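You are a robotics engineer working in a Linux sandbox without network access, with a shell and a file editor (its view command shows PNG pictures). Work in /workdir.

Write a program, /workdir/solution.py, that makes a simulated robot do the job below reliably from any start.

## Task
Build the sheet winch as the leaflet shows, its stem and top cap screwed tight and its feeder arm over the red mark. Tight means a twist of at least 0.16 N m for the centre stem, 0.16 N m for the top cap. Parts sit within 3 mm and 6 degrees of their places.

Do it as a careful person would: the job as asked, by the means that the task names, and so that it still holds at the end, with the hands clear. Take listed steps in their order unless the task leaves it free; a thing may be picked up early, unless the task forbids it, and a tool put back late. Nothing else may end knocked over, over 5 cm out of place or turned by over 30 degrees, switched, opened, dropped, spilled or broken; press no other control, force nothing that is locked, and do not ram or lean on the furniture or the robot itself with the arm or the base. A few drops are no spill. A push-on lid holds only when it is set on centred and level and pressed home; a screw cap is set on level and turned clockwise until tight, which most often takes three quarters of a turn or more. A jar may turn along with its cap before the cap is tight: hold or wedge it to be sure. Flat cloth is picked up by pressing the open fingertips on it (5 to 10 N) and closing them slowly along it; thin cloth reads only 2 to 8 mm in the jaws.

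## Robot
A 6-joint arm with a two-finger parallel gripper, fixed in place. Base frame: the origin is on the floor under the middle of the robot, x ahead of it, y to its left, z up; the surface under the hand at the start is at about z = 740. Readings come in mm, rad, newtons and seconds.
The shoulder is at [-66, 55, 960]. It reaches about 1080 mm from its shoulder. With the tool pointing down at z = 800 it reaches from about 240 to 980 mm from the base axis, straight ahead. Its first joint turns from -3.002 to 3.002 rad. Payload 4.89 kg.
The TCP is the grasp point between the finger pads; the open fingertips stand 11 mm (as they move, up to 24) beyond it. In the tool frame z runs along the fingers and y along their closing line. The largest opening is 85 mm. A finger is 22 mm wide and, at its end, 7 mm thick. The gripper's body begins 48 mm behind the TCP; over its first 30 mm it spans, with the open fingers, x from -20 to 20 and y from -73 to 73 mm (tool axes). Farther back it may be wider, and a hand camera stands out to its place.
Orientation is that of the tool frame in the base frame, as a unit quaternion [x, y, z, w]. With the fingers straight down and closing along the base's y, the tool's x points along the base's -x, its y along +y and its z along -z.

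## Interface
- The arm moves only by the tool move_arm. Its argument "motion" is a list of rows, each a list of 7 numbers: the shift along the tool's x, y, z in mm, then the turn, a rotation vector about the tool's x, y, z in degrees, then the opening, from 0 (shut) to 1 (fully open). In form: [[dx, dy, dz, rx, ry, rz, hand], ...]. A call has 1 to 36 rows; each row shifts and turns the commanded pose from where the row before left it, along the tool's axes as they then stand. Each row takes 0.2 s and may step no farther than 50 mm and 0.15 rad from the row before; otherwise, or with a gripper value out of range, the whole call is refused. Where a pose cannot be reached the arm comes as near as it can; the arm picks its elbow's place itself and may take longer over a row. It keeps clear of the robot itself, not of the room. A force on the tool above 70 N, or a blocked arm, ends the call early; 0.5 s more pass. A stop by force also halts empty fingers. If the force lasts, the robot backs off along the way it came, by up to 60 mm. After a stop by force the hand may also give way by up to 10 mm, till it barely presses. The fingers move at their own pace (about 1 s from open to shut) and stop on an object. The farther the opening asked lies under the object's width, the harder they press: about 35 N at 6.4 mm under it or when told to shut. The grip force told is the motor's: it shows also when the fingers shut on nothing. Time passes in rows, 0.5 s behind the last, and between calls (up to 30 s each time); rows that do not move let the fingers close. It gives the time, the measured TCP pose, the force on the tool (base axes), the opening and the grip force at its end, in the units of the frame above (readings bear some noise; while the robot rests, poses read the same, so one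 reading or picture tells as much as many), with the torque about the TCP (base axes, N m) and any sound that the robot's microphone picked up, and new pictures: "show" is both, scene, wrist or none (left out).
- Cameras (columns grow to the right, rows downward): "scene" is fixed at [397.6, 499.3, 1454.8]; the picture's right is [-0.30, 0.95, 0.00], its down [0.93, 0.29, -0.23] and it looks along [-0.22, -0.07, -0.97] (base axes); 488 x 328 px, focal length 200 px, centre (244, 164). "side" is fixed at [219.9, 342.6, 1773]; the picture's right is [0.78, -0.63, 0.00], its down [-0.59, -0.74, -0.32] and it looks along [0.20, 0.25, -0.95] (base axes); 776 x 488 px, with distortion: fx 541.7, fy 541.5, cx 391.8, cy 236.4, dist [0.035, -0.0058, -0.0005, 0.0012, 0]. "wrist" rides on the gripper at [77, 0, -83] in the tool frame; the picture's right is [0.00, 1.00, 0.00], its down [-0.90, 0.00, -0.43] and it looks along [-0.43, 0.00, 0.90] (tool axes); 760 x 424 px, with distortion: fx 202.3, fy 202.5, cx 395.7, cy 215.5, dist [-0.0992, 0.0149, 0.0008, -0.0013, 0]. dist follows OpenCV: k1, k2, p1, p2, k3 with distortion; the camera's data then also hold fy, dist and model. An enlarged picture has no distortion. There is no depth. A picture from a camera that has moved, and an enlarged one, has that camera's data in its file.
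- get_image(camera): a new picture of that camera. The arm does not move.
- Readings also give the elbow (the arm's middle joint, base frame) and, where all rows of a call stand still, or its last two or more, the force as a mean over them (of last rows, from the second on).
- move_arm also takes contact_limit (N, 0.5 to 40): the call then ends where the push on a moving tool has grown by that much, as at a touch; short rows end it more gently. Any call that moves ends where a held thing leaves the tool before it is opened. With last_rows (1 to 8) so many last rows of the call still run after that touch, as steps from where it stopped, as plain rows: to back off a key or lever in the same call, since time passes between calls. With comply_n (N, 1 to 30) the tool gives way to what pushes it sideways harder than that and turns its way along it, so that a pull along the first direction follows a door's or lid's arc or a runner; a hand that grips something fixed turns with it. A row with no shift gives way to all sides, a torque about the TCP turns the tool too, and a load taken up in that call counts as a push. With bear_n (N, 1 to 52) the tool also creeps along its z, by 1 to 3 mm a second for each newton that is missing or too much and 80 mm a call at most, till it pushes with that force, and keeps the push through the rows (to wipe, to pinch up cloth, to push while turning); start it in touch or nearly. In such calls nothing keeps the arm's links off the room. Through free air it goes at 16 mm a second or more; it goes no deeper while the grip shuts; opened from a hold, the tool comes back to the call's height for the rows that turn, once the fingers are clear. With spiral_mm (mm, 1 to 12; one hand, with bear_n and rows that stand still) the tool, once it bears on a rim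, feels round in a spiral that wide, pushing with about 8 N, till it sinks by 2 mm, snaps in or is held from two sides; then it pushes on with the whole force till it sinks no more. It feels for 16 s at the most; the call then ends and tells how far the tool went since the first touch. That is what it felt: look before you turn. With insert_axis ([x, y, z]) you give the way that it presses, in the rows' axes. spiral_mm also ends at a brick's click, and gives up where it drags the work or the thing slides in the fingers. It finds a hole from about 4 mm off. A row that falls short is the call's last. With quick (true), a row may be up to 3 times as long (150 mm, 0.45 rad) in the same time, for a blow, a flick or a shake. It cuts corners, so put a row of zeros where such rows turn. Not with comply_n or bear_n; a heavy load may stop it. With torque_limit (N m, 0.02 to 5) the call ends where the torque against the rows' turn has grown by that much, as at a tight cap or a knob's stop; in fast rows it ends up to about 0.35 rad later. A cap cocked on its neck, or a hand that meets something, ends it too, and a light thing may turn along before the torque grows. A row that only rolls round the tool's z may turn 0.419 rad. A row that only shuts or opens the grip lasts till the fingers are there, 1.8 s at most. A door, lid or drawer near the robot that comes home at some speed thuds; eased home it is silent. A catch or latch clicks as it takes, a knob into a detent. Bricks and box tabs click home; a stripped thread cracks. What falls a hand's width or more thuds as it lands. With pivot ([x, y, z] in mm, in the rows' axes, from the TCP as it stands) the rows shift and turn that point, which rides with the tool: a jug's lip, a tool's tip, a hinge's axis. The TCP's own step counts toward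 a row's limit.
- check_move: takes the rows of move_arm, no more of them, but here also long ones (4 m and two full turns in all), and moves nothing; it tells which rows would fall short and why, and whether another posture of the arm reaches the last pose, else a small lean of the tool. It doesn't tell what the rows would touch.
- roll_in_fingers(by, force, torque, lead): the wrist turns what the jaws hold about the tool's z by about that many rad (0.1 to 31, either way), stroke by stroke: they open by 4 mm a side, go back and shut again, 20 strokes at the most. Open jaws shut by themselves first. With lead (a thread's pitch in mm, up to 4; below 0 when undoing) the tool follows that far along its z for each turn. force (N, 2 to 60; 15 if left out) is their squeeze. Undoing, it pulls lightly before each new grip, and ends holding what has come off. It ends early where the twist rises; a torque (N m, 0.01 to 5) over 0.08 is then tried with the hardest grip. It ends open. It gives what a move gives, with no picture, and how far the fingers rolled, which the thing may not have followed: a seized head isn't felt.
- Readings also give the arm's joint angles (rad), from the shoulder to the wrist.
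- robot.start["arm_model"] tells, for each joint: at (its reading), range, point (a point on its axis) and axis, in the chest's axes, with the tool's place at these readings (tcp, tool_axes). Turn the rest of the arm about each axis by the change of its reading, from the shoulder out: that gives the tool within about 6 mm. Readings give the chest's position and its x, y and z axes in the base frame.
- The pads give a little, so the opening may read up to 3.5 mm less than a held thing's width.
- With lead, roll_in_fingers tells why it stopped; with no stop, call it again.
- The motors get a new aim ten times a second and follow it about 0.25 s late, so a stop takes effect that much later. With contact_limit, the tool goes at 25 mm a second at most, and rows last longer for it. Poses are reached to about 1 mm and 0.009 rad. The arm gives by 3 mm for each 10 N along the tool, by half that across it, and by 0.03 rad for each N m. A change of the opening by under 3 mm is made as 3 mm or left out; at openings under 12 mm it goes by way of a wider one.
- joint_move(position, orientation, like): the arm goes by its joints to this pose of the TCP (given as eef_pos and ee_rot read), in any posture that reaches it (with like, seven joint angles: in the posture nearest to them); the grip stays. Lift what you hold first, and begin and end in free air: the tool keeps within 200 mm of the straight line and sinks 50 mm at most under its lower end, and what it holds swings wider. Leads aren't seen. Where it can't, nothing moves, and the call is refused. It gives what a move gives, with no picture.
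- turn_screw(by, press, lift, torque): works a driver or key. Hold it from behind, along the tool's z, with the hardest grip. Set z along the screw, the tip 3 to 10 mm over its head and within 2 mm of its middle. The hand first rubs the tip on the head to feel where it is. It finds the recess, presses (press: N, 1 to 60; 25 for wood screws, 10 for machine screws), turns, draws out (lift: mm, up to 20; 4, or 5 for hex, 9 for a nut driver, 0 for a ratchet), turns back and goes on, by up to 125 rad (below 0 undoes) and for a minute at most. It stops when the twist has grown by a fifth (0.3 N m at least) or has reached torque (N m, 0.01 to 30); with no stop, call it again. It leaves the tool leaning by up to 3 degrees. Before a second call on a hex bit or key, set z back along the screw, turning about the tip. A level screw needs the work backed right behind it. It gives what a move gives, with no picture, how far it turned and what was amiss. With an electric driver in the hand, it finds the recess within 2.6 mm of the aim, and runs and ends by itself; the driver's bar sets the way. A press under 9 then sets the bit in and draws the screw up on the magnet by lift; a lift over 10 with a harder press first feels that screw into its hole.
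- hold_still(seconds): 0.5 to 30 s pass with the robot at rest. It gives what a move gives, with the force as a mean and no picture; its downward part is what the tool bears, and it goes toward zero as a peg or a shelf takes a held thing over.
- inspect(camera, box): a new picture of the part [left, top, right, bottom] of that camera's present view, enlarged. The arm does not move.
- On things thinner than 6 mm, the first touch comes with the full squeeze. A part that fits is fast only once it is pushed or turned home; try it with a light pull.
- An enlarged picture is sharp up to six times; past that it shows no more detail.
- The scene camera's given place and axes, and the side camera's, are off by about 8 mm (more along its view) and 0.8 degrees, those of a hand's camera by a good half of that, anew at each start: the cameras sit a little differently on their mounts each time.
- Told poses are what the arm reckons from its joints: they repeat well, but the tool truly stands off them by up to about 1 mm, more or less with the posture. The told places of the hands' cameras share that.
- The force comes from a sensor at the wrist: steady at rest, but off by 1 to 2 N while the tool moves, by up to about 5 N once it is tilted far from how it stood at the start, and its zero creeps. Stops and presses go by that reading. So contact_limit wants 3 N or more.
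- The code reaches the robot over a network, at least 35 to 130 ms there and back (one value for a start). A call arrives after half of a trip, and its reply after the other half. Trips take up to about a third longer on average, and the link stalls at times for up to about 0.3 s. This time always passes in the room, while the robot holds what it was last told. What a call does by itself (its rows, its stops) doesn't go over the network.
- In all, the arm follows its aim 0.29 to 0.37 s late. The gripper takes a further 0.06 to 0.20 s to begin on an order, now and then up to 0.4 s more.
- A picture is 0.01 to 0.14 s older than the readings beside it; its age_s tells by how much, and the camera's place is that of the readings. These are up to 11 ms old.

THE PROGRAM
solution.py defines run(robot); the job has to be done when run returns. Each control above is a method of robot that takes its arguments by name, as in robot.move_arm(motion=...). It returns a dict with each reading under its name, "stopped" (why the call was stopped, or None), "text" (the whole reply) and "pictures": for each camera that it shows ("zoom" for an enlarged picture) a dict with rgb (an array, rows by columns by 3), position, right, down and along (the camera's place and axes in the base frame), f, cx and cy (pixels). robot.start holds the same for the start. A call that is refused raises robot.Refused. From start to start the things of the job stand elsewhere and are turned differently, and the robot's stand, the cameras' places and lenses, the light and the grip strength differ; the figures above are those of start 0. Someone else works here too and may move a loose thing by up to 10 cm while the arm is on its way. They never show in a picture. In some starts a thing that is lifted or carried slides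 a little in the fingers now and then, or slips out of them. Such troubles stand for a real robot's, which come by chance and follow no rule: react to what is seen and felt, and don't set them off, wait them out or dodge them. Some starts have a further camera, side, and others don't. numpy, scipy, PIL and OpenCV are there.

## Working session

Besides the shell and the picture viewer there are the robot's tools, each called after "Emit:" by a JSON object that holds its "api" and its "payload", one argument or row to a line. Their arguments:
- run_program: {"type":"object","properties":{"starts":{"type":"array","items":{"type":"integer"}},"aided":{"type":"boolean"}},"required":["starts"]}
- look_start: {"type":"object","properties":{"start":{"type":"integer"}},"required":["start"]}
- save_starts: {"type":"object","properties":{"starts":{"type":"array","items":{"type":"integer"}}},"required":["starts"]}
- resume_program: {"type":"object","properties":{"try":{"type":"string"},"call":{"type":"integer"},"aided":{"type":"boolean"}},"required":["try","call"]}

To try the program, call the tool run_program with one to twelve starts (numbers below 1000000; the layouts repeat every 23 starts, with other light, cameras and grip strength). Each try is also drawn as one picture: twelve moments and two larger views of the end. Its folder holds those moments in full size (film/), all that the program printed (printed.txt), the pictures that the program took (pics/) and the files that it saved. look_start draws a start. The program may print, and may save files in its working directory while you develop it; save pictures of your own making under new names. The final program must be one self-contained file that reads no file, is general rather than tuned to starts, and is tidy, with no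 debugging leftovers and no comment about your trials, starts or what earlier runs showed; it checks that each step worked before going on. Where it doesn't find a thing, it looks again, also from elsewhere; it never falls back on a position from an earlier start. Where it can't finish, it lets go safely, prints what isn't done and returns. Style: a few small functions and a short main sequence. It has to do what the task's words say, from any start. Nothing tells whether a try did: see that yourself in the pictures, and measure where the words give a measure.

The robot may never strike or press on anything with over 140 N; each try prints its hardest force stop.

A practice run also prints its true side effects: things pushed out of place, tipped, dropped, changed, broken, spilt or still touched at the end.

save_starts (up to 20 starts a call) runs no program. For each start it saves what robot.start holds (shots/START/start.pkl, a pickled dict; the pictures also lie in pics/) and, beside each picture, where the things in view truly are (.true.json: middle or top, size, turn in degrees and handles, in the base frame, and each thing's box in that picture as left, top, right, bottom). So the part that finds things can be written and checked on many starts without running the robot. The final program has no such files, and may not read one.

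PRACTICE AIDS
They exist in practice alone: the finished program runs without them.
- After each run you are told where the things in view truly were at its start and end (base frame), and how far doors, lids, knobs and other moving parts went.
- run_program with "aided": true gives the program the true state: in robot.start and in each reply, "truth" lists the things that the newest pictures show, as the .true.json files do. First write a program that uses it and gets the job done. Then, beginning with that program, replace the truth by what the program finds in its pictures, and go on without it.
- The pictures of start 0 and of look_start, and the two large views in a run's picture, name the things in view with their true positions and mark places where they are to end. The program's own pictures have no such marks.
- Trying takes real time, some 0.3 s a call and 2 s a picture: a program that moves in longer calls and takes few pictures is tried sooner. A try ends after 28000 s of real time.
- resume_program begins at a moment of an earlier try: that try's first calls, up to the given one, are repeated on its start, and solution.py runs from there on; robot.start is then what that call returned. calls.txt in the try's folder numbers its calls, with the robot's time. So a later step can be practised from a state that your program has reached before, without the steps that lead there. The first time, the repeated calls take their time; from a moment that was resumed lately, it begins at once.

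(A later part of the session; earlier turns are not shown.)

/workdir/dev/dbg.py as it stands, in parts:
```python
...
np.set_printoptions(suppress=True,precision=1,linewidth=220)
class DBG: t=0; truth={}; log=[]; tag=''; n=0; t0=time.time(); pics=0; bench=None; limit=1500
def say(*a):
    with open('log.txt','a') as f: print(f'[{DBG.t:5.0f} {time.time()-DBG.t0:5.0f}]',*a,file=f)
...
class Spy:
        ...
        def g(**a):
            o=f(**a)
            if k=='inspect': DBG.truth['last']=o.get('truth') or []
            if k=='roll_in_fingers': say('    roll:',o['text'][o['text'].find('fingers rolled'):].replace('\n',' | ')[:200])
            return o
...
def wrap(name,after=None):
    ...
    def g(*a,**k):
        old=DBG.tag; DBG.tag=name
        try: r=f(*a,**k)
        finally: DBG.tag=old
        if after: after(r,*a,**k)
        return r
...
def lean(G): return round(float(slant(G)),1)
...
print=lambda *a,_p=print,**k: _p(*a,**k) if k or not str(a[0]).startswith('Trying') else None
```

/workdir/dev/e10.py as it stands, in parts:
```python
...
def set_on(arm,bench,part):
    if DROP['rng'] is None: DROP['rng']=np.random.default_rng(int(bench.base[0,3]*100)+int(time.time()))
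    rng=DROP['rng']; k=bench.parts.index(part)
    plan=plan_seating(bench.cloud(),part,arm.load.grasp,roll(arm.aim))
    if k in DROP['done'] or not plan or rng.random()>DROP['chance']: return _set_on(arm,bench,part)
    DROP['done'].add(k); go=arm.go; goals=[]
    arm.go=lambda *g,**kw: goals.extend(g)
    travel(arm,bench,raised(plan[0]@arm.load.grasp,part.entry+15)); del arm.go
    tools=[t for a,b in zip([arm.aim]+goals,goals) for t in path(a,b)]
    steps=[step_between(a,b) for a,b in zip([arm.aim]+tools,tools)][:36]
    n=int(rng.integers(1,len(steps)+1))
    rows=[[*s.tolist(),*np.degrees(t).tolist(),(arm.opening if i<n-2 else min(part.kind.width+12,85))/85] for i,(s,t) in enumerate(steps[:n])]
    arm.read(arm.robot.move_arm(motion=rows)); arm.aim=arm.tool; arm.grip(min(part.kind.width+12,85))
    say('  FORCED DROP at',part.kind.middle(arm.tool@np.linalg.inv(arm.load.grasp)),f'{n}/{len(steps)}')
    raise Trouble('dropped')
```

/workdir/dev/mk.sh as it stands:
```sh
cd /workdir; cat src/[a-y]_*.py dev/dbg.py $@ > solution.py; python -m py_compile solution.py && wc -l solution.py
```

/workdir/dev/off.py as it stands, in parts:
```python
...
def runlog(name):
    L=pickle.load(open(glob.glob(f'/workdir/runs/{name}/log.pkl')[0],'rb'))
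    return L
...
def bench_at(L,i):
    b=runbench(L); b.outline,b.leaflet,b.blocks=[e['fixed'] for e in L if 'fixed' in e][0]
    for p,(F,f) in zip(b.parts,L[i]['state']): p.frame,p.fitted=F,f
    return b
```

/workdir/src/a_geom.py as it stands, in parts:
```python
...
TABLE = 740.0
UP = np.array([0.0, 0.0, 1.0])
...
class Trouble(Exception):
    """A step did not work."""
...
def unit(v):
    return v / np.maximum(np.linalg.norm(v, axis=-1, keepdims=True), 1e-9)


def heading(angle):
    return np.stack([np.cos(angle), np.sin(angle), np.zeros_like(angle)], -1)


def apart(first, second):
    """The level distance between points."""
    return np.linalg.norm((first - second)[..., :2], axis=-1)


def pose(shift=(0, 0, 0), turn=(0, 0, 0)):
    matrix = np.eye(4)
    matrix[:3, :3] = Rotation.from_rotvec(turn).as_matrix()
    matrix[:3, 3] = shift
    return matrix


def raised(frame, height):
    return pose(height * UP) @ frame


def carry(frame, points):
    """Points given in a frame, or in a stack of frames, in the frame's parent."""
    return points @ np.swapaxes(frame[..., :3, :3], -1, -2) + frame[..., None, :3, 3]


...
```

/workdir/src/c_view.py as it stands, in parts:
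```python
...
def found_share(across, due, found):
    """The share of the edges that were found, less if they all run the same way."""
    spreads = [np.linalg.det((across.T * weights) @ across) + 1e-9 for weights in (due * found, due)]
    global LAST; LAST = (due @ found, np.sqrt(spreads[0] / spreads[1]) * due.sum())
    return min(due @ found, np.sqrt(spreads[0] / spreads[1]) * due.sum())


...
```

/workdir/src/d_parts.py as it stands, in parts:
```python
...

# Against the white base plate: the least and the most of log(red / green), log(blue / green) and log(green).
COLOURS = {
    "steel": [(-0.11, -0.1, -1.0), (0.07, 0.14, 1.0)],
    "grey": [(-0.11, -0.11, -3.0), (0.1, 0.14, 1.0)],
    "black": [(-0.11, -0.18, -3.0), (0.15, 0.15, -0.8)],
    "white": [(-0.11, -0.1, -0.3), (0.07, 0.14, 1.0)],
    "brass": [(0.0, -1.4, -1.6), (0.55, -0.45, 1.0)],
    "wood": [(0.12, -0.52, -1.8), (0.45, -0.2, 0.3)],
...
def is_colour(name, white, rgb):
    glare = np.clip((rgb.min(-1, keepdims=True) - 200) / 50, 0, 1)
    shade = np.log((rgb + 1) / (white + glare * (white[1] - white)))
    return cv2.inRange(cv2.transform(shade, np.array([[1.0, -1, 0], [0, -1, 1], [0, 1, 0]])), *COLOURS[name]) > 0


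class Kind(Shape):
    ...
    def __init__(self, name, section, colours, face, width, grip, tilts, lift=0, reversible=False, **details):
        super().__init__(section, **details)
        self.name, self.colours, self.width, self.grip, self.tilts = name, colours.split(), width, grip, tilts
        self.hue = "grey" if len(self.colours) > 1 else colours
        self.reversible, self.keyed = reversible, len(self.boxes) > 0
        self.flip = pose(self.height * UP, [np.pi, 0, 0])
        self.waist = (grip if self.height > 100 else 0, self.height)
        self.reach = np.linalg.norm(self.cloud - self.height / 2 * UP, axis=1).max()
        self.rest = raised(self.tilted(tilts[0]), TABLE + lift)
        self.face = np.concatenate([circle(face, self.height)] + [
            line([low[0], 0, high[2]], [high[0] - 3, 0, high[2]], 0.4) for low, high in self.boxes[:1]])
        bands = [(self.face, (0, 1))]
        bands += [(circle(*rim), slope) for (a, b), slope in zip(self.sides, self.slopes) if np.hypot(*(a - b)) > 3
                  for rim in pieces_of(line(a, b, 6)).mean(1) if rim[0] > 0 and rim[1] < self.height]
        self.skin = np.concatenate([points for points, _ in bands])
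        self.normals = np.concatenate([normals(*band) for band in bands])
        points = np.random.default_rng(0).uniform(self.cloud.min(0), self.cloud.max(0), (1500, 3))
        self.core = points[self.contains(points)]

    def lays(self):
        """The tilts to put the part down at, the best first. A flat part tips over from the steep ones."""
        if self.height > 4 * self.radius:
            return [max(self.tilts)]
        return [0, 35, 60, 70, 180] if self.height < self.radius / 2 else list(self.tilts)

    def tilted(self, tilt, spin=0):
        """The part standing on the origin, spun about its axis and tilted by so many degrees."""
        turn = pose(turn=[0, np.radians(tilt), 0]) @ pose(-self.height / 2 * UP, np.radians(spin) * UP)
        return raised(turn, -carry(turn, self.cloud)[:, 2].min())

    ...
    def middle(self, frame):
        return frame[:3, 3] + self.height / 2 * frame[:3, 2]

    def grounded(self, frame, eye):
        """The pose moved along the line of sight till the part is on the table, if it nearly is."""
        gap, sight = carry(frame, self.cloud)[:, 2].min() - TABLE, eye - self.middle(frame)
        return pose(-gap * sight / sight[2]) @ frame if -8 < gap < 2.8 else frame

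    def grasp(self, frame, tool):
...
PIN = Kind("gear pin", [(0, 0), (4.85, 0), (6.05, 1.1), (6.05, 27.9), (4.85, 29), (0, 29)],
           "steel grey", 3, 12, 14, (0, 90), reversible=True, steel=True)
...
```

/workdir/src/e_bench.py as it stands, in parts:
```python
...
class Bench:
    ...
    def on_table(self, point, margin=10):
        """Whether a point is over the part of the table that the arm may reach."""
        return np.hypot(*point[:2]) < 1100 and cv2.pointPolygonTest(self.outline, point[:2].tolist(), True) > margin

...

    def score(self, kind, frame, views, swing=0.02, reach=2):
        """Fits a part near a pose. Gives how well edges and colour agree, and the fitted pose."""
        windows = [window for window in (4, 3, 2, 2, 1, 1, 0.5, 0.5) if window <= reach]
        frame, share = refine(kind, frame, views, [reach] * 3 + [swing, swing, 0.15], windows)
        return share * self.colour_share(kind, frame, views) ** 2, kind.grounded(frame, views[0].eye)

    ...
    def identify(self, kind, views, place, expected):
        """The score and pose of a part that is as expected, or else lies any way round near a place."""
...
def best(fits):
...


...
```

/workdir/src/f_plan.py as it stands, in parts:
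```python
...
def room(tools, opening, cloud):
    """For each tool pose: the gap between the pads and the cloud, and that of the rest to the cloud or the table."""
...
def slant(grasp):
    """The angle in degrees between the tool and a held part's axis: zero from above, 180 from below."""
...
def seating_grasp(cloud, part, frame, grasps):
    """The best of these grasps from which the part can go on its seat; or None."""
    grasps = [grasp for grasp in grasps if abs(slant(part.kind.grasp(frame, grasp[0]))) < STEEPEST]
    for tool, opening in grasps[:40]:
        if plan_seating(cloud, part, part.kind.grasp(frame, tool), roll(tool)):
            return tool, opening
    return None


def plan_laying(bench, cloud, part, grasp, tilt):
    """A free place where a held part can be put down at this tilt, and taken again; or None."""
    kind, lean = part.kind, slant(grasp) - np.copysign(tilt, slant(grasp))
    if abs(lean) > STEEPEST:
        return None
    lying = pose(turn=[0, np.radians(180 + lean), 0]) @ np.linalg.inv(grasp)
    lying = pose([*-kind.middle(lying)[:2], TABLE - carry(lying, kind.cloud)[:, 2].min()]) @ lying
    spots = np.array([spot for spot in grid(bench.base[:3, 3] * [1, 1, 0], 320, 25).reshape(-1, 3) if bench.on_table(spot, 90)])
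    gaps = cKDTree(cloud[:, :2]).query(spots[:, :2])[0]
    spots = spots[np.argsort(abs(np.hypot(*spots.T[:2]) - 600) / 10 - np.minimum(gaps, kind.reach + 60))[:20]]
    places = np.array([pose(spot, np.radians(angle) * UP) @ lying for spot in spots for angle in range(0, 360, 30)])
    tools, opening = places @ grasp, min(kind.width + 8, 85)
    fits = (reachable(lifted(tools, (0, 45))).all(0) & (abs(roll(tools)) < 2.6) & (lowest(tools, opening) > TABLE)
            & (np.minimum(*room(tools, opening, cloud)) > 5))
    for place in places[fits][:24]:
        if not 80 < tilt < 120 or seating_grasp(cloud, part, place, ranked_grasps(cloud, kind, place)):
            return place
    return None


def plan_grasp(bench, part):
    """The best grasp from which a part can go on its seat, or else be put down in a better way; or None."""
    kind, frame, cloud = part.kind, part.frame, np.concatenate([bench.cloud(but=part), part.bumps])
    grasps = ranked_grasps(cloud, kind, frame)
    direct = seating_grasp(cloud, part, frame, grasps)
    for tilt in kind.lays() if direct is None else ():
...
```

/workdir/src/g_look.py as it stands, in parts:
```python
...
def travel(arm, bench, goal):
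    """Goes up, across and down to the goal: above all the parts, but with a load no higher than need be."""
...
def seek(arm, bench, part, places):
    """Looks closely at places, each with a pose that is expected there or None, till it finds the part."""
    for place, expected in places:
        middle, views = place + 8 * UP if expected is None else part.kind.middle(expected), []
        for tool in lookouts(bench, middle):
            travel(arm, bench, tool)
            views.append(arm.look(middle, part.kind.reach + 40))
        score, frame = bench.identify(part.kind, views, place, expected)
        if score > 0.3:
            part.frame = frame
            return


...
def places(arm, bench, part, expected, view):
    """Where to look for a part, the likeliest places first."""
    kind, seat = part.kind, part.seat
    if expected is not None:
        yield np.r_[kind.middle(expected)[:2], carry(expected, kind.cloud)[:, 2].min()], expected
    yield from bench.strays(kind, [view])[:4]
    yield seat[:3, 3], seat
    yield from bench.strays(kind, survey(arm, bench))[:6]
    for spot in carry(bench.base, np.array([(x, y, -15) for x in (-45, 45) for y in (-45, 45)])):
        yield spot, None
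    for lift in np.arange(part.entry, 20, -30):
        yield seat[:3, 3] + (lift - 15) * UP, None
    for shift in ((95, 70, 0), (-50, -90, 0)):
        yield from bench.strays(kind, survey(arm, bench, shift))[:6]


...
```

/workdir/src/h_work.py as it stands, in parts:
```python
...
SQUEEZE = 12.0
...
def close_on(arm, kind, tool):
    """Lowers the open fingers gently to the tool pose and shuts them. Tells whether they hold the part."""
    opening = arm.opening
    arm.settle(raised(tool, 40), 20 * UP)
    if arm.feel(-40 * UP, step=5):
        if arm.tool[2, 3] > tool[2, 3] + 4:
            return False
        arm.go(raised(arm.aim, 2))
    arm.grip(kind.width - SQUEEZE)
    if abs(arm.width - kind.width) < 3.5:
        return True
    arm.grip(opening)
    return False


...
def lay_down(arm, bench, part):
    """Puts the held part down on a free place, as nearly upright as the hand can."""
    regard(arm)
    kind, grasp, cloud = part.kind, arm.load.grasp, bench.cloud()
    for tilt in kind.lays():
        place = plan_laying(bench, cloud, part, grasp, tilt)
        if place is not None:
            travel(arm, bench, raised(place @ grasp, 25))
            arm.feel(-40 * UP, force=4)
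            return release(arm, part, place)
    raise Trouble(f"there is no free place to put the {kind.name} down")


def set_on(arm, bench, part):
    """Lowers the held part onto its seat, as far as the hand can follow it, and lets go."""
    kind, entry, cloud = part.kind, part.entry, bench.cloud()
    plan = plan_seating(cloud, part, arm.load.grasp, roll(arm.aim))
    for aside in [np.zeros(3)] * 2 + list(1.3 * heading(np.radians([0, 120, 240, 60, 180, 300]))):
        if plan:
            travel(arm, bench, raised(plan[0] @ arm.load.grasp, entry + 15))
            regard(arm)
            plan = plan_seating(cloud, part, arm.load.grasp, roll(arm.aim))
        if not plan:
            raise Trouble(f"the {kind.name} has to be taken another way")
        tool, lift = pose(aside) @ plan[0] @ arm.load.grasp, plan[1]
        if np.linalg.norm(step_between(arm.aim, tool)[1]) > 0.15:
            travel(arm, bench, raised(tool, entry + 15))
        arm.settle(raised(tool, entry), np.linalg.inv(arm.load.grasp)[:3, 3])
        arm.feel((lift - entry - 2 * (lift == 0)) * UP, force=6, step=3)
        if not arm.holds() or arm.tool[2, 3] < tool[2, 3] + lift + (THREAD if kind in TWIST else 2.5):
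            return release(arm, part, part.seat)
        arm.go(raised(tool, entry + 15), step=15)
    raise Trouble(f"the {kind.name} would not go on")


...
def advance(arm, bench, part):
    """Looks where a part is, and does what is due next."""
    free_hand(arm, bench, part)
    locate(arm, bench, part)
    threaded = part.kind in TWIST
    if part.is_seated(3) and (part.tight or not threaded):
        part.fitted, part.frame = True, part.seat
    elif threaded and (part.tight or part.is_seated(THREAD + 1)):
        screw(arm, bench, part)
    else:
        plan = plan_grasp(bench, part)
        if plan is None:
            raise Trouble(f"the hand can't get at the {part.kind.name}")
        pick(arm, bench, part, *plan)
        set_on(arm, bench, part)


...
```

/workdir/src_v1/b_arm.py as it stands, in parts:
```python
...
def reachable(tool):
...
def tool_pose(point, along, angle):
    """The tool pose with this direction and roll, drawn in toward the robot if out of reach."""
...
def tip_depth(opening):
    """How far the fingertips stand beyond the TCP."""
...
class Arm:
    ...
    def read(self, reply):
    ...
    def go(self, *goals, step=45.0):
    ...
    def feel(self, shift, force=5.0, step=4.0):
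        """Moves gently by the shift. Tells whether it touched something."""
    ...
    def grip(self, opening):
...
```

View /tmp/m1.png

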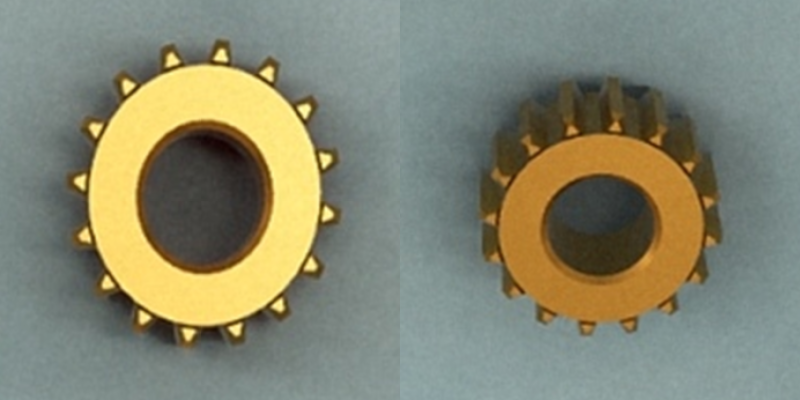

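```bash
cd /workdir && for n in 1 2 4 5 9; do tail -1 runs/014_start$n/log.txt; done; tail -1 runs/013_start0/log.txt; python - <<'E'
def sub(p,a,b):
    s=open(p).read(); assert s.count(a)==1,(p,a,s.count(a)); open(p,'w').write(s.replace(a,b))
sub('src/c_view.py','''    global LAST; LAST = (due @ found, np.sqrt(spreads[0] / spreads[1]) * due.sum())
''','')
sub('src/d_parts.py','''# Against the white base plate: the least and the most of log(red / green), log(blue / green) and log(green).''',
'''# Against the white base plate: ranges (least, most) of log(red / green), log(blue / green) and log(green).''')
sub('src/d_parts.py','''    "brass": [(0.0, -1.4, -1.6), (0.55, -0.45, 1.0)],''','''    "brass": [(0.0, -1.4, -1.6), (0.55, -0.45, 1.0), (-0.1, -1.4, 0.03), (0.55, -0.25, 1.0)],''')
sub('src/d_parts.py','''    shade = np.log((rgb + 1) / (white + glare * (white[1] - white)))
    return cv2.inRange(cv2.transform(shade, np.array([[1.0, -1, 0], [0, -1, 1], [0, 1, 0]])), *COLOURS[name]) > 0
''','''    shade = np.log((rgb + 1) / (white + glare * (white[1] - white)))
    shade, limits = cv2.transform(shade, np.array([[1.0, -1, 0], [0, -1, 1], [0, 1, 0]])), COLOURS[name]
    return np.any([cv2.inRange(shade, least, most) for least, most in zip(limits[::2], limits[1::2])], axis=0)
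''')
sub('src/d_parts.py','''    def grounded(self, frame, eye):
        """The pose moved along the line of sight till the part is on the table, if it nearly is."""
        gap, sight = carry(frame, self.cloud)[:, 2].min() - TABLE, eye - self.middle(frame)
        return pose(-gap * sight / sight[2]) @ frame if -8 < gap < 2.8 else frame
''','''    def foot(self, frame):
        """The point under the part's middle at the height of its lowest point."""
        return np.r_[self.middle(frame)[:2], carry(frame, self.cloud)[:, 2].min()]
''')
sub('src/d_parts.py','''        self.rest = raised(self.tilted(tilts[0]), TABLE + lift)''','''        self.lift, self.rest = lift, raised(self.tilted(tilts[0]), TABLE + lift)''')
sub('src/e_bench.py','''    def score(self, kind''','''    def grounded(self, kind, frame, eye):
        """The pose moved along the line of sight till the part is on the table, its stand or the plate, if near."""
        foot, sight = kind.foot(frame), eye - kind.middle(frame)
        on_plate = abs(carry(np.linalg.inv(self.base), foot[None])[0, :2]).max() < 80
        gap = min(foot[2] - TABLE - np.array([7] if on_plate else [0, kind.lift]), key=abs)
        near = -8 * (not on_plate) - 2.8 < gap < 2.8
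        return pose(-gap * sight / sight[2]) @ frame if near else frame

    def score(self, kind''')
sub('src/e_bench.py','kind.grounded(frame, views[0].eye)','self.grounded(kind, frame, views[0].eye)')
sub('src/g_look.py','yield np.r_[kind.middle(expected)[:2], carry(expected, kind.cloud)[:, 2].min()], expected','yield kind.foot(expected), expected')
sub('src/g_look.py','''    for place, expected in places:
        middle, views''','''    fits = [(0.3, None)]
    for place, expected in places:
        middle, views''')
sub('src/g_look.py','''        score, frame = bench.identify(part.kind, views, place, expected)
        if score > 0.3:
            part.frame = frame
            return
''','''        fits.append(bench.identify(part.kind, views, place, expected))
        if fits[-1][0] > 0.55:
            break
    part.frame = best(fits)[1]
''')
sub('src/h_work.py','''    if arm.feel(-40 * UP, step=5):
        if arm.tool[2, 3] > tool[2, 3] + 4:
            return False
        arm.go(raised(arm.aim, 2))
    arm.grip(kind.width - SQUEEZE)
    if abs(arm.width - kind.width) < 3.5:
        return True
    arm.grip(opening)
    return False
''','''    for descent in (40, 1.5):
        if arm.feel(-descent * UP, step=5):
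            if arm.tool[2, 3] > tool[2, 3] + 4:
                return False
            arm.go(raised(arm.aim, 2))
        arm.grip(kind.width - SQUEEZE)
        if abs(arm.width - kind.width) < 3.5:
            return True
        arm.grip(opening)
    return False
''')
E
grep -n "grounded" src/*.py dev/*.py | grep -v "^src/e_bench"; sed -i 's/limit=1500/limit=9000/' dev/dbg.py; sh dev/p11.sh 2>&1 | tail -14 | cut -c1-170
```

```text
   weakest [('main shaft', 0.47), ('gear pin', 0.57), ('top cap', 0.65)]
   false [('drum washer', 0.42, [166.0, -144.0]), ('top cap', 0.36, [-171.0, -82.0]), ('bearing', 0.36, [335.0, 234.0]), ('top cap', 0.36, [168.0, -142.0]), ('top cap', 0
014_start8 16 missing [] time 0.7 29.1 maxerr (4.1, 'main shaft')
   weakest [('gear pin', 0.37), ('main shaft', 0.45), ('bearing', 0.61)]
   false [('top cap', 0.39, [359.0, -179.0]), ('top cap', 0.36, [-163.0, -46.0]), ('gear pin', 0.35, [-201.0, 378.0]), ('top cap', 0.34, [-165.0, -46.0]), ('top cap', 0.3
014_start9 16 missing [] time 0.6 25.8 maxerr (4.1, 'main shaft')
   weakest [('main shaft', 0.5), ('gear pin', 0.54), ('top cap', 0.63)]
   false [('drum washer', 0.96, [64.0, 46.0]), ('drum washer', 0.96, [65.0, 46.0]), ('drum washer', 0.54, [130.0, -132.0]), ('top cap', 0.41, [-152.0, -55.0]), ('centre s
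014_start10 16 missing [] time 0.7 33.3 maxerr (1.4, 'gear pin')
   weakest [('main shaft', 0.54), ('top cap', 0.61), ('feeder arm', 0.7)]
   false [('drum washer', 0.7, [233.0, -85.0]), ('drum washer', 0.69, [233.0, -85.0]), ('drum washer', 0.52, [118.0, 143.0]), ('gear', 0.43, [-226.0, -138.0]), ('gear pin
014_start11 16 missing [] time 0.7 31.3 maxerr (4.2, 'main shaft')
   weakest [('main shaft', 0.64), ('gear pin', 0.64), ('top cap', 0.65)]
   false [('drum washer', 0.67, [168.0, -140.0]), ('drum washer', 0.49, [170.0, -140.0]), ('top cap', 0.44, [-235.0, -123.0]), ('drum washer', 0.39, [364.0, -147.0]), ('ttail: cannot open 'runs/014_start1/log.txt' for reading: No such file or directory
tail: cannot open 'runs/014_start2/log.txt' for reading: No such file or directory
tail: cannot open 'runs/014_start4/log.txt' for reading: No such file or directory
tail: cannot open 'runs/014_start5/log.txt' for reading: No such file or directory
tail: cannot open 'runs/014_start9/log.txt' for reading: No such file or directory
tail: cannot open 'runs/013_start0/log.txt' for reading: No such file or directory
```

```bash
cd /workdir && grep -h "missing" /tmp/s*.txt 2>/dev/null | head -14; cat dev/p11.sh; cat > /tmp/ed.py <<'E'
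def sub(p,a,b):
    s=open(p).read(); assert s.count(a)==1,(p,a,s.count(a)); open(p,'w').write(s.replace(a,b))
E
python - <<'E'
exec(open('/tmp/ed.py').read())
sub('src/f_plan.py','''def plan_laying(bench, cloud, part, grasp, tilt):
    """A free place where a held part can be put down at this tilt, and taken again; or None."""''','''def plan_laying(bench, cloud, part, grasp, tilt, choosy=True):
    """A free place where a held part can be put down at this tilt, and (if choosy) taken again; or None."""''')
sub('src/f_plan.py','''        if not 80 < tilt < 120 or seating_grasp(''','''        if not (choosy and 80 < tilt < 120) or seating_grasp(''')
sub('src/f_plan.py','''                return tool, opening
    return direct
''','''                return tool, opening
    return direct


def plan_drag(bench, part):
    """A level shift that takes a part away from its neighbours, and a pose of the shut fingers on its top."""
    cloud, points = bench.cloud(but=part), carry(part.frame, part.kind.cloud)
    middle, tops = points.mean(0), points[points[:, 2] > points[:, 2].max() - 2]
    tree = cKDTree(cloud[cloud[:, 2] > points[:, 2].min() + 2])
    tops = np.concatenate([tops[::len(tops) // 12 + 1], tops.mean(0, keepdims=True)])
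    alongs = [-UP] + [unit(lean * heading(np.array(angle)) - UP) for lean in (0.3, 0.7) for angle in np.arange(8) * np.pi / 4]
    tools = np.array([tool_pose(top - tip_depth(0) * along, along, angle)
                      for top in tops for along in alongs for angle in np.arange(-2.4, 2.5, 0.8)])
    tips = carry(tools, np.array([tip_depth(0) * UP]))[:, 0]
    tools = tools[cKDTree(tops).query(tips)[0] < 1]

    def freedom(shift):
        gaps = [min(tree.query(points + share * shift)[0].min(), 40) for share in (0.15, 0.5, 1)]
        return sum(gaps) - abs(np.hypot(*(middle + shift)[:2]) - 600) / 10 - 100 * (not bench.on_table(middle + shift, 30))

    for shift in sorted(45 * heading(np.radians(np.arange(0, 360, 15))), key=freedom)[:-7:-1] if len(tools) else ():
        way = np.array([pose(step) @ tools for step in (60 * UP, 30 * UP, 0 * UP, shift / 2, shift)])
        gaps = np.minimum(*room(way, 0, cloud)).min(0)
        worth = np.minimum(gaps, 8) - 30 * tools[:, 2, 2] - apart(carry(tools, np.array([tip_depth(0) * UP]))[:, 0], middle) / 5
        fits = np.flatnonzero((gaps > 0.5) & reachable(way).all(0))
        if len(fits):
            return shift, tools[fits[worth[fits].argmax()]]
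    raise Trouble(f"the hand can't get at the {part.kind.name}")
''')
sub('src/h_work.py','''    for tilt in kind.lays():
        place = plan_laying(bench, cloud, part, grasp, tilt)
''','''    for tilt, choosy in [(tilt, True) for tilt in kind.lays()] + [(abs(slant(grasp)), False)]:
        place = plan_laying(bench, cloud, part, grasp, tilt, choosy)
''')
sub('src/h_work.py','''def set_on(arm''','''def drag(arm, bench, part):
    """Bears lightly on a part that the fingers can't get round, and draws it into the open."""
    shift, tool = plan_drag(bench, part)
    arm.opening, part.bumps = 0, part.bumps[:0]
    travel(arm, bench, raised(tool, 25))
    if arm.feel(-40 * UP):
        arm.go(raised(arm.aim, -1.5))
        arm.feel(shift, force=15)
        part.frame = pose(shift) @ part.frame


def set_on(arm''')
sub('src/h_work.py','''        if plan is None:
            raise Trouble(f"the hand can't get at the {part.kind.name}")
''','''        if plan is None:
            return drag(arm, bench, part)
''')
E
cat >> dev/dbg.py <<'E'
wrap('drag',lambda r,arm,b,p:say('  dragged',p.kind.name,'tool',lean(arm.tool),'F',arm.force))
E
cat > dev/t31.py <<'E'
exec(open('dev/off.py').read())
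L=runlog('017_start9'); b=bench_at(L,28); p=b.parts[0]
for name,F in (('rim',b.base@pose([0,-86.2,-22],[0,0,0])@PIN.tilted(90)),('rim2',b.base@pose([0,-86.2,-22],[0,0,np.pi/2])@pose([-9,0,0])@PIN.tilted(90)),('disc',b.base@pose([0,-61.2,-15])@PIN.tilted(90)),('boss',b.base@pose([0,-14,0])@PIN.tilted(90))):
    p.frame=F; t=time.time(); g=plan_grasp(b,p); print(name,'grasp',None if g is None else (slant(g[0]),g[1]),time.time()-t)
    t=time.time(); s,T=plan_drag(b,p); print('  drag',b.base[:3,:3].T@s,T[:3,2],T[:3,3]-PIN.middle(F),time.time()-t)
E
python dev/t31.py
```

```text
export OMP_NUM_THREADS=1; (python dev/t11.py 013_start0 014_start1 014_start2 014_start3 014_start4 014_start5 > /tmp/a.txt 2>&1 &  python dev/t11.py 014_start6 014_start7 014_start8 014_start9 014_start10 014_start11 > /tmp/b.txt 2>&1; wait); cat /tmp/a.txt /tmp/b.txt | cut -c1-${1:-260}
rim grasp (np.float64(52.0), 26) 0.6188433170318604
  drag [-22.58 -38.92   0.  ] [ 0.  0. -1.] [-4.28 -0.01 28.68] 1.4488444328308105
rim2 grasp (np.float64(40.99999999999997), 26) 0.25701045989990234
  drag [-11.74 -43.44   0.  ] [ 0.  0. -1.] [ 0.    0.   29.58] 1.4465007781982422
disc grasp None 0.9394650459289551
  drag [ -0.1 -45.    0. ] [ 0.  0. -1.] [-4.28 -0.01 28.68] 1.643563985824585
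boss grasp None 1.108205795288086
  drag [ -0.1 -45.    0. ] [ 0.  0. -1.] [-4.31 13.39 28.68] 2.326416015625
```

```bash
cd /workdir && grep -h "missing" /tmp/a.txt /tmp/b.txt | cut -c1-100; sed -i "s/rng.random()>DROP\['chance'\]/rng.random()>(0.5 if k<4 else DROP['chance'])/" dev/e10.py && sh dev/mk.sh dev/e10.py
```

```text
013_start0 16 missing [] time 0.8 28.8 maxerr (2.6, 'main shaft')
014_start1 16 missing [] time 0.7 29.4 maxerr (4.9, 'bearing')
014_start2 16 missing [] time 0.6 29.3 maxerr (3.8, 'top cap')
014_start3 16 missing [] time 0.7 29.4 maxerr (5.8, 'feeder arm')
014_start4 16 missing [] time 0.7 34.8 maxerr (2.2, 'feeder arm')
014_start5 16 missing [] time 0.6 30.7 maxerr (3.2, 'bearing')
014_start6 16 missing [] time 0.9 30.1 maxerr (4.5, 'main shaft')
014_start7 16 missing [] time 0.6 29.4 maxerr (3.8, 'bearing')
014_start8 16 missing [] time 0.7 29.1 maxerr (4.1, 'main shaft')
014_start9 16 missing [] time 0.6 25.8 maxerr (4.1, 'main shaft')
014_start10 16 missing [] time 0.7 33.3 maxerr (1.4, 'gear pin')
014_start11 16 missing [] time 0.7 31.3 maxerr (4.2, 'main shaft')
1473 solution.py
```

Emit:
{"api": "run_program", "payload": {
  "starts": [1,2,3,4,5,6,7,9],
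  "aided": true
}}

```text
start 1: the program ran to its end; ended at 4015 s after 1390 calls; force stops 0; side effects: none; picture: runs/018_start1/film.png
truly, at the start (base frame, mm): gear pin middle [432.0, 598.0, 754.0], turned 60.0 degrees; winch gear middle [309.0, 403.0, 747.0], turned 104.0 degrees; gear pin middle [309.0, 605.0, 754.0], turned -97.0 degrees; winch gear middle [370.0, 441.0, 747.0], turned 71.0 degrees; main shaft middle [347.0, 770.0, 807.0], turned -69.0 degrees; drum washer middle [341.0, 545.0, 756.0], turned -37.0 degrees; roller bearing middle [250.0, 699.0, 750.0], turned -46.0 degrees; roller bearing middle [265.0, 578.0, 750.0], turned -56.0 degrees; bearing spacer middle [198.0, 554.0, 746.0], turned 49.0 degrees; ribbed drum middle [908.0, 442.0, 795.0], turned -15.0 degrees; lower jaw middle [658.0, 303.0, 744.0], turned -153.0 degrees; stripper ring middle [587.0, 210.0, 743.0], turned 91.0 degrees; upper jaw middle [474.0, 283.0, 745.0], turned -75.0 degrees; feeder arm middle [597.0, 560.0, 744.0], turned 7.0 degrees; centre stem middle [353.0, 917.0, 760.0], turned -37.0 degrees; top cap middle [431.0, 366.0, 749.0], turned 49.0 degrees
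truly, at the end (base frame, mm): gear pin middle [460.0, 516.0, 766.0], turned -127.0 degrees; winch gear middle [459.0, 516.0, 769.0], turned 1.0 degrees; gear pin middle [502.0, 475.0, 766.0], turned 158.0 degrees; winch gear middle [502.0, 474.0, 769.0], turned 10.0 degrees; main shaft middle [480.0, 495.0, 837.0], turned -86.0 degrees; drum washer middle [481.0, 495.0, 790.0], turned -155.0 degrees; roller bearing middle [481.0, 495.0, 802.0], turned -54.0 degrees; roller bearing middle [481.0, 495.0, 834.0], turned -91.0 degrees; bearing spacer middle [481.0, 495.0, 818.0], turned 5.0 degrees; ribbed drum middle [481.0, 495.0, 818.0], turned -7.0 degrees; lower jaw middle [481.0, 494.0, 854.0], turned -126.0 degrees; stripper ring middle [481.0, 495.0, 861.0], turned -67.0 degrees; upper jaw middle [482.0, 495.0, 869.0], turned -74.0 degrees; feeder arm middle [475.0, 482.0, 884.0], turned -23.0 degrees; centre stem middle [481.0, 495.0, 825.0], turned 176.0 degrees; top cap middle [431.0, 366.0, 749.0], turned 49.0 degrees
arm.look(middle, part.kind.reach + 40))
                 ~~~~~~~~^^^^^^^^^^^^^^^^^^^^^^^^^^^^^^
  File "solution.py", line 1384, in _l
    if time.time()-DBG.t0>DBG.limit: raise SystemError('out of time')
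                                     ^^^^^^^^^^^^^^^^^^^^^^^^^^^^^^^^
SystemError: out of time

end 14

start 2: the program ran to its end; ended at 2285 s after 873 calls; force stops 0; side effects: none; picture: runs/018_start2/film.png
truly, at the start (base frame, mm): gear pin middle [430.0, 691.0, 754.0], turned 13.0 degrees; winch gear middle [449.0, 362.0, 747.0], turned 73.0 degrees; gear pin middle [411.0, 480.0, 754.0], turned 51.0 degrees; winch gear middle [237.0, 603.0, 747.0], turned -34.0 degrees; main shaft middle [431.0, 853.0, 807.0], turned -61.0 degrees; drum washer middle [339.0, 633.0, 756.0], turned -40.0 degrees; roller bearing middle [284.0, 528.0, 750.0], turned 179.0 degrees; roller bearing middle [284.0, 812.0, 750.0], turned 27.0 degrees; bearing spacer middle [367.0, 710.0, 746.0], turned 175.0 degrees; ribbed drum middle [861.0, 457.0, 795.0], turned 23.0 degrees; lower jaw middle [328.0, 450.0, 744.0], turned 43.0 degrees; stripper ring middle [572.0, 437.0, 743.0], turned -106.0 degrees; upper jaw middle [632.0, 601.0, 745.0], turned -83.0 degrees; feeder arm middle [522.0, 293.0, 744.0], turned -149.0 degrees; centre stem middle [158.0, 764.0, 760.0], turned 116.0 degrees; top cap middle [778.0, 287.0, 749.0], turned 71.0 degrees
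truly, at the end (base frame, mm): gear pin middle [502.0, 545.0, 766.0], turned -67.0 degrees; winch gear middle [460.0, 586.0, 769.0], turned 27.0 degrees; gear pin middle [460.0, 587.0, 766.0], turned -24.0 degrees; winch gear middle [502.0, 544.0, 769.0], turned -109.0 degrees; main shaft middle [480.0, 566.0, 837.0], turned -180.0 degrees; drum washer middle [481.0, 565.0, 790.0], turned 152.0 degrees; roller bearing middle [481.0, 566.0, 802.0], turned 171.0 degrees; roller bearing middle [481.0, 566.0, 834.0], turned 117.0 degrees; bearing spacer middle [481.0, 566.0, 818.0], turned 153.0 degrees; ribbed drum middle [480.0, 566.0, 818.0], turned 45.0 degrees; lower jaw middle [480.0, 565.0, 854.0], turned 45.0 degrees; stripper ring middle [480.0, 565.0, 861.0], turned -94.0 degrees; upper jaw middle [480.0, 566.0, 869.0], turned -75.0 degrees; feeder arm middle [474.0, 559.0, 867.0], turned -45.0 degrees; centre stem middle [481.0, 566.0, 825.0], turned 99.0 degrees; top cap middle [481.0, 566.0, 892.0], turned 106.0 degrees
The winch is built.
end 16

start 3: the program ran to its end; ended at 4372 s after 1369 calls; force stops 0; side effects: none; picture: runs/018_start3/film.png
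truly, at the start (base frame, mm): gear pin middle [518.0, 464.0, 754.0], turned -133.0 degrees; winch gear middle [259.0, 939.0, 747.0], turned -18.0 degrees; gear pin middle [287.0, 794.0, 754.0], turned -76.0 degrees; winch gear middle [177.0, 485.0, 747.0], turned 35.0 degrees; main shaft middle [192.0, 696.0, 807.0], turned -50.0 degrees; drum washer middle [174.0, 575.0, 756.0], turned -70.0 degrees; roller bearing middle [95.0, 549.0, 750.0], turned 62.0 degrees; roller bearing middle [6.0, 624.0, 750.0], turned 127.0 degrees; bearing spacer middle [485.0, 557.0, 746.0], turned -28.0 degrees; ribbed drum middle [719.0, 317.0, 795.0], turned -140.0 degrees; lower jaw middle [583.0, 207.0, 744.0], turned 100.0 degrees; stripper ring middle [570.0, 58.0, 743.0], turned -148.0 degrees; upper jaw middle [498.0, 322.0, 745.0], turned 76.0 degrees; feeder arm middle [251.0, 516.0, 748.0], turned -120.0 degrees; centre stem middle [69.0, 860.0, 760.0], turned -65.0 degrees; top cap middle [361.0, 672.0, 749.0], turned -33.0 degrees
truly, at the end (base frame, mm): gear pin middle [361.0, 474.0, 766.0], turned -138.0 degrees; winch gear middle [319.0, 515.0, 769.0], turned 27.0 degrees; gear pin middle [319.0, 516.0, 766.0], turned -16.0 degrees; winch gear middle [361.0, 474.0, 769.0], turned -42.0 degrees; main shaft middle [412.0, 176.0, 750.0], turned 91.0 degrees; drum washer middle [174.0, 575.0, 756.0], turned -70.0 degrees; roller bearing middle [95.0, 549.0, 750.0], turned 62.0 degrees; roller bearing middle [6.0, 624.0, 750.0], turned 127.0 degrees; bearing spacer middle [485.0, 557.0, 746.0], turned -28.0 degrees; ribbed drum middle [719.0, 317.0, 795.0], turned -140.0 degrees; lower jaw middle [583.0, 207.0, 744.0], turned 100.0 degrees; stripper ring middle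 [570.0, 58.0, 743.0], turned -148.0 degrees; upper jaw middle [498.0, 322.0, 745.0], turned 76.0 degrees; feeder arm middle [251.0, 516.0, 748.0], turned -120.0 degrees; centre stem middle [339.0, 495.0, 825.0], turned 33.0 degrees; top cap middle [361.0, 672.0, 749.0], turned -33.0 degrees
Stopped: the main shaft could not be fitted. Not fitted: main shaft, drum washer, bearing, red spacer, bearing, drum, lower jaw, stripper ring, upper jaw, feeder arm, top cap.
end 5

start 4: the program ran to its end; ended at 1611 s after 797 calls; force stops 0; side effects: none; picture: runs/018_start4/film.png
truly, at the start (base frame, mm): gear pin middle [574.0, 576.0, 754.0], turned -103.0 degrees; winch gear middle [571.0, 379.0, 747.0], turned 121.0 degrees; gear pin middle [208.0, 747.0, 754.0], turned 18.0 degrees; winch gear middle [322.0, 631.0, 747.0], turned -28.0 degrees; main shaft middle [371.0, 771.0, 807.0], turned -57.0 degrees; drum washer middle [238.0, 617.0, 756.0], turned -10.0 degrees; roller bearing middle [158.0, 478.0, 750.0], turned -115.0 degrees; roller bearing middle [511.0, 643.0, 750.0], turned -26.0 degrees; bearing spacer middle [116.0, 656.0, 746.0], turned 146.0 degrees; ribbed drum middle [723.0, 283.0, 795.0], turned 50.0 degrees; lower jaw middle [536.0, 130.0, 744.0], turned 16.0 degrees; stripper ring middle [676.0, 118.0, 743.0], turned -121.0 degrees; upper jaw middle [260.0, 407.0, 745.0], turned -45.0 degrees; feeder arm middle [481.0, 342.0, 744.0], turned -159.0 degrees; centre stem middle [123.0, 772.0, 760.0], turned -91.0 degrees; top cap middle [743.0, 412.0, 749.0], turned -171.0 degrees
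truly, at the end (base frame, mm): gear pin middle [389.0, 516.0, 766.0], turned -2.0 degrees; winch gear middle [431.0, 474.0, 769.0], turned 79.0 degrees; gear pin middle [431.0, 474.0, 766.0], turned 155.0 degrees; winch gear middle [390.0, 515.0, 769.0], turned -88.0 degrees; main shaft middle [411.0, 494.0, 837.0], turned -81.0 degrees; drum washer middle [409.0, 495.0, 790.0], turned -30.0 degrees; roller bearing middle [410.0, 495.0, 834.0], turned -124.0 degrees; roller bearing middle [410.0, 495.0, 802.0], turned -28.0 degrees; bearing spacer middle [410.0, 495.0, 818.0], turned 113.0 degrees; ribbed drum middle [410.0, 495.0, 818.0], turned 83.0 degrees; lower jaw middle [410.0, 495.0, 854.0], turned 68.0 degrees; stripper ring middle [410.0, 495.0, 861.0], turned -74.0 degrees; upper jaw middle [409.0, 495.0, 869.0], turned -58.0 degrees; feeder arm middle [403.0, 488.0, 867.0], turned -44.0 degrees; centre stem middle [410.0, 495.0, 825.0], turned 113.0 degrees; top cap middle [410.0, 495.0, 892.0], turned -139.0 degrees
The winch is built.
end 16

start 5: the program ran to its end; ended at 3167 s after 1211 calls; force stops 0; side effects: none; picture: runs/018_start5/film.png
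truly, at the start (base frame, mm): gear pin middle [455.0, 597.0, 754.0], turned -99.0 degrees; winch gear middle [208.0, 983.0, 747.0], turned 121.0 degrees; gear pin middle [265.0, 777.0, 754.0], turned -93.0 degrees; winch gear middle [5.0, 869.0, 747.0], turned 134.0 degrees; main shaft middle [252.0, 890.0, 807.0], turned -50.0 degrees; drum washer middle [232.0, 703.0, 756.0], turned -42.0 degrees; roller bearing middle [45.0, 790.0, 750.0], turned -41.0 degrees; roller bearing middle [81.0, 515.0, 750.0], turned -52.0 degrees; bearing spacer middle [110.0, 664.0, 746.0], turned 155.0 degrees; ribbed drum middle [629.0, 455.0, 795.0], turned 111.0 degrees; lower jaw middle [398.0, 293.0, 744.0], turned -2.0 degrees; stripper ring middle [538.0, 233.0, 743.0], turned -6.0 degrees; upper jaw middle [263.0, 419.0, 745.0], turned 28.0 degrees; feeder arm middle [518.0, 389.0, 744.0], turned -59.0 degrees; centre stem middle [13.0, 953.0, 760.0], turned -130.0 degrees; top cap middle [436.0, 689.0, 749.0], turned -66.0 degrees
truly, at the end (base frame, mm): gear pin middle [325.0, 580.0, 766.0], turned -177.0 degrees; winch gear middle [284.0, 621.0, 769.0], turned 61.0 degrees; gear pin middle [284.0, 622.0, 766.0], turned 44.0 degrees; winch gear middle [325.0, 580.0, 769.0], turned -153.0 degrees; main shaft middle [-9.0, 609.0, 750.0], turned 89.0 degrees; drum washer middle [213.0, 659.0, 745.0], turned -20.0 degrees; roller bearing middle [45.0, 790.0, 750.0], turned -41.0 degrees; roller bearing middle [81.0, 515.0, 750.0], turned -52.0 degrees; bearing spacer middle [-287.0, 910.0, 746.0], turned -166.0 degrees; ribbed drum middle [629.0, 455.0, 795.0], turned 111.0 degrees; lower jaw middle [398.0, 293.0, 744.0], turned -2.0 degrees; stripper ring middle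 [538.0, 233.0, 743.0], turned -6.0 degrees; upper jaw middle [263.0, 419.0, 745.0], turned 28.0 degrees; feeder arm middle [518.0, 389.0, 744.0], turned -59.0 degrees; centre stem middle [304.0, 601.0, 825.0], turned 90.0 degrees; top cap middle [436.0, 689.0, 749.0], turned -66.0 degrees
Stopped: the main shaft could not be fitted. Not fitted: main shaft, drum washer, bearing, red spacer, bearing, drum, lower jaw, stripper ring, upper jaw, feeder arm, top cap.
end 5

start 6: the program ran to its end; ended at 4930 s after 1948 calls; force stops 0; side effects: sheet bearing on the floor; picture: runs/018_start6/film.png
truly, at the start (base frame, mm): gear pin middle [602.0, 446.0, 754.0], turned -10.0 degrees; winch gear middle [461.0, 490.0, 747.0], turned 132.0 degrees; gear pin middle [254.0, 675.0, 754.0], turned -38.0 degrees; winch gear middle [285.0, 543.0, 747.0], turned 25.0 degrees; main shaft middle [244.0, 841.0, 807.0], turned -51.0 degrees; drum washer middle [224.0, 581.0, 756.0], turned -70.0 degrees; roller bearing middle [119.0, 854.0, 750.0], turned -154.0 degrees; roller bearing middle [108.0, 758.0, 750.0], turned 111.0 degrees; bearing spacer middle [126.0, 565.0, 746.0], turned 108.0 degrees; ribbed drum middle [809.0, 532.0, 795.0], turned -72.0 degrees; lower jaw middle [521.0, 362.0, 744.0], turned 162.0 degrees; stripper ring middle [704.0, 356.0, 743.0], turned 99.0 degrees; upper jaw middle [543.0, 638.0, 745.0], turned -92.0 degrees; feeder arm middle [423.0, 789.0, 744.0], turned -11.0 degrees; centre stem middle [29.0, 904.0, 760.0], turned 118.0 degrees; top cap middle [345.0, 437.0, 749.0], turned 121.0 degrees
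truly, at the end (base frame, mm): gear pin middle [396.0, 580.0, 766.0], turned 159.0 degrees; winch gear middle [396.0, 581.0, 769.0], turned -152.0 degrees; gear pin middle [354.0, 622.0, 766.0], turned 34.0 degrees; winch gear middle [354.0, 622.0, 769.0], turned -36.0 degrees; main shaft middle [375.0, 601.0, 837.0], turned -54.0 degrees; drum washer middle [375.0, 601.0, 790.0], turned -57.0 degrees; roller bearing middle [119.0, 854.0, 750.0], turned -154.0 degrees; roller bearing middle [-1333.0, 1893.0, 19.0], turned 127.0 degrees; bearing spacer middle [126.0, 565.0, 746.0], turned 108.0 degrees; ribbed drum middle [809.0, 532.0, 795.0], turned -72.0 degrees; lower jaw middle [522.0, 362.0, 744.0], turned 162.0 degrees; stripper ring middle [704.0, 356.0, 743.0], turned 99.0 degrees; upper jaw middle [543.0, 638.0, 745.0], turned -92.0 degrees; feeder arm middle [423.0, 789.0, 744.0], turned -11.0 degrees; centre stem middle [375.0, 601.0, 825.0], turned 115.0 degrees; top cap middle [267.0, 468.0, 749.0], turned -150.0 degrees
survey
    views += [arm.look(near, 175), arm.look(far, 175)]
              ~~~~~~~~^^^^^^^^^^^
  File "solution.py", line 1384, in _l
    if time.time()-DBG.t0>DBG.limit: raise SystemError('out of time')
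                                     ^^^^^^^^^^^^^^^^^^^^^^^^^^^^^^^^
SystemError: out of time

end 7

start 7: the program ran to its end; ended at 4156 s after 1373 calls; force stops 0; side effects: none; picture: runs/018_start7/film.png
truly, at the start (base frame, mm): gear pin middle [485.0, 656.0, 754.0], turned -155.0 degrees; winch gear middle [307.0, 443.0, 747.0], turned -44.0 degrees; gear pin middle [256.0, 400.0, 754.0], turned -52.0 degrees; winch gear middle [142.0, 438.0, 747.0], turned 59.0 degrees; main shaft middle [355.0, 720.0, 807.0], turned -44.0 degrees; drum washer middle [263.0, 522.0, 756.0], turned -54.0 degrees; roller bearing middle [111.0, 740.0, 750.0], turned -55.0 degrees; roller bearing middle [358.0, 907.0, 750.0], turned -84.0 degrees; bearing spacer middle [434.0, 754.0, 746.0], turned -151.0 degrees; ribbed drum middle [836.0, 328.0, 795.0], turned -116.0 degrees; lower jaw middle [582.0, 138.0, 744.0], turned 6.0 degrees; stripper ring middle [545.0, 299.0, 743.0], turned -55.0 degrees; upper jaw middle [369.0, 340.0, 745.0], turned 6.0 degrees; feeder arm middle [473.0, 234.0, 744.0], turned 64.0 degrees; centre stem middle [312.0, 544.0, 760.0], turned 25.0 degrees; top cap middle [608.0, 474.0, 749.0], turned -88.0 degrees
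truly, at the end (base frame, mm): gear pin middle [425.0, 480.0, 767.0], turned 145.0 degrees; winch gear middle [425.0, 479.0, 769.0], turned 15.0 degrees; gear pin middle [466.0, 439.0, 766.0], turned -142.0 degrees; winch gear middle [466.0, 438.0, 769.0], turned -19.0 degrees; main shaft middle [355.0, 720.0, 807.0], turned -44.0 degrees; drum washer middle [263.0, 522.0, 756.0], turned -54.0 degrees; roller bearing middle [111.0, 740.0, 750.0], turned -55.0 degrees; roller bearing middle [358.0, 907.0, 750.0], turned -84.0 degrees; bearing spacer middle [434.0, 754.0, 746.0], turned -151.0 degrees; ribbed drum middle [836.0, 328.0, 795.0], turned -116.0 degrees; lower jaw middle [582.0, 138.0, 744.0], turned 6.0 degrees; stripper ring middle [545.0, 299.0, 743.0], turned -55.0 degrees; upper jaw middle [369.0, 340.0, 745.0], turned 6.0 degrees; feeder arm middle [473.0, 234.0, 744.0], turned 64.0 degrees; centre stem middle [427.0, 476.0, 839.0], turned 45.0 degrees; top cap middle [608.0, 474.0, 749.0], turned -88.0 degrees
Stopped: the centre stem could not be fitted. Not fitted: centre stem, main shaft, drum washer, bearing, red spacer, bearing, drum, lower jaw, stripper ring, upper jaw, feeder arm, top cap.
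end 4

start 9: the program ran to its end; ended at 4140 s after 1374 calls; force stops 0; side effects: none; picture: runs/018_start9/film.png
truly, at the start (base frame, mm): gear pin middle [672.0, 548.0, 754.0], turned 113.0 degrees; winch gear middle [634.0, 401.0, 747.0], turned -109.0 degrees; gear pin middle [741.0, 206.0, 754.0], turned 7.0 degrees; winch gear middle [582.0, 496.0, 747.0], turned -170.0 degrees; main shaft middle [715.0, 367.0, 807.0], turned -82.0 degrees; drum washer middle [535.0, 262.0, 756.0], turned -71.0 degrees; roller bearing middle [750.0, 574.0, 750.0], turned 54.0 degrees; roller bearing middle [616.0, 330.0, 750.0], turned -165.0 degrees; bearing spacer middle [433.0, 59.0, 746.0], turned 118.0 degrees; ribbed drum middle [818.0, -253.0, 795.0], turned 115.0 degrees; lower jaw middle [556.0, -87.0, 744.0], turned 50.0 degrees; stripper ring middle [574.0, -233.0, 743.0], turned -99.0 degrees; upper jaw middle [399.0, -283.0, 745.0], turned -17.0 degrees; feeder arm middle [649.0, 47.0, 748.0], turned 97.0 degrees; centre stem middle [580.0, 421.0, 760.0], turned -69.0 degrees; top cap middle [459.0, -20.0, 749.0], turned 52.0 degrees
truly, at the end (base frame, mm): gear pin middle [590.0, 80.0, 766.0], turned -7.0 degrees; winch gear middle [590.0, 80.0, 769.0], turned -139.0 degrees; gear pin middle [590.0, 139.0, 766.0], turned 82.0 degrees; winch gear middle [590.0, 139.0, 769.0], turned 101.0 degrees; main shaft middle [715.0, 367.0, 807.0], turned -82.0 degrees; drum washer middle [535.0, 262.0, 756.0], turned -71.0 degrees; roller bearing middle [750.0, 574.0, 750.0], turned 54.0 degrees; roller bearing middle [616.0, 330.0, 750.0], turned -165.0 degrees; bearing spacer middle [433.0, 59.0, 746.0], turned 118.0 degrees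; ribbed drum middle [818.0, -253.0, 795.0], turned 115.0 degrees; lower jaw middle [556.0, -87.0, 744.0], turned 50.0 degrees; stripper ring middle [574.0, -233.0, 743.0], turned -99.0 degrees; upper jaw middle [399.0, -283.0, 745.0], turned -17.0 degrees; feeder arm middle [649.0, 47.0, 748.0], turned 97.0 degrees; centre stem middle [590.0, 111.0, 838.0], turned -158.0 degrees; top cap middle [459.0, -20.0, 749.0], turned 52.0 degrees
Stopped: the centre stem could not be fitted. Not fitted: centre stem, main shaft, drum washer, bearing, red spacer, bearing, drum, lower jaw, stripper ring, upper jaw, feeder arm, top cap.
end 4
```

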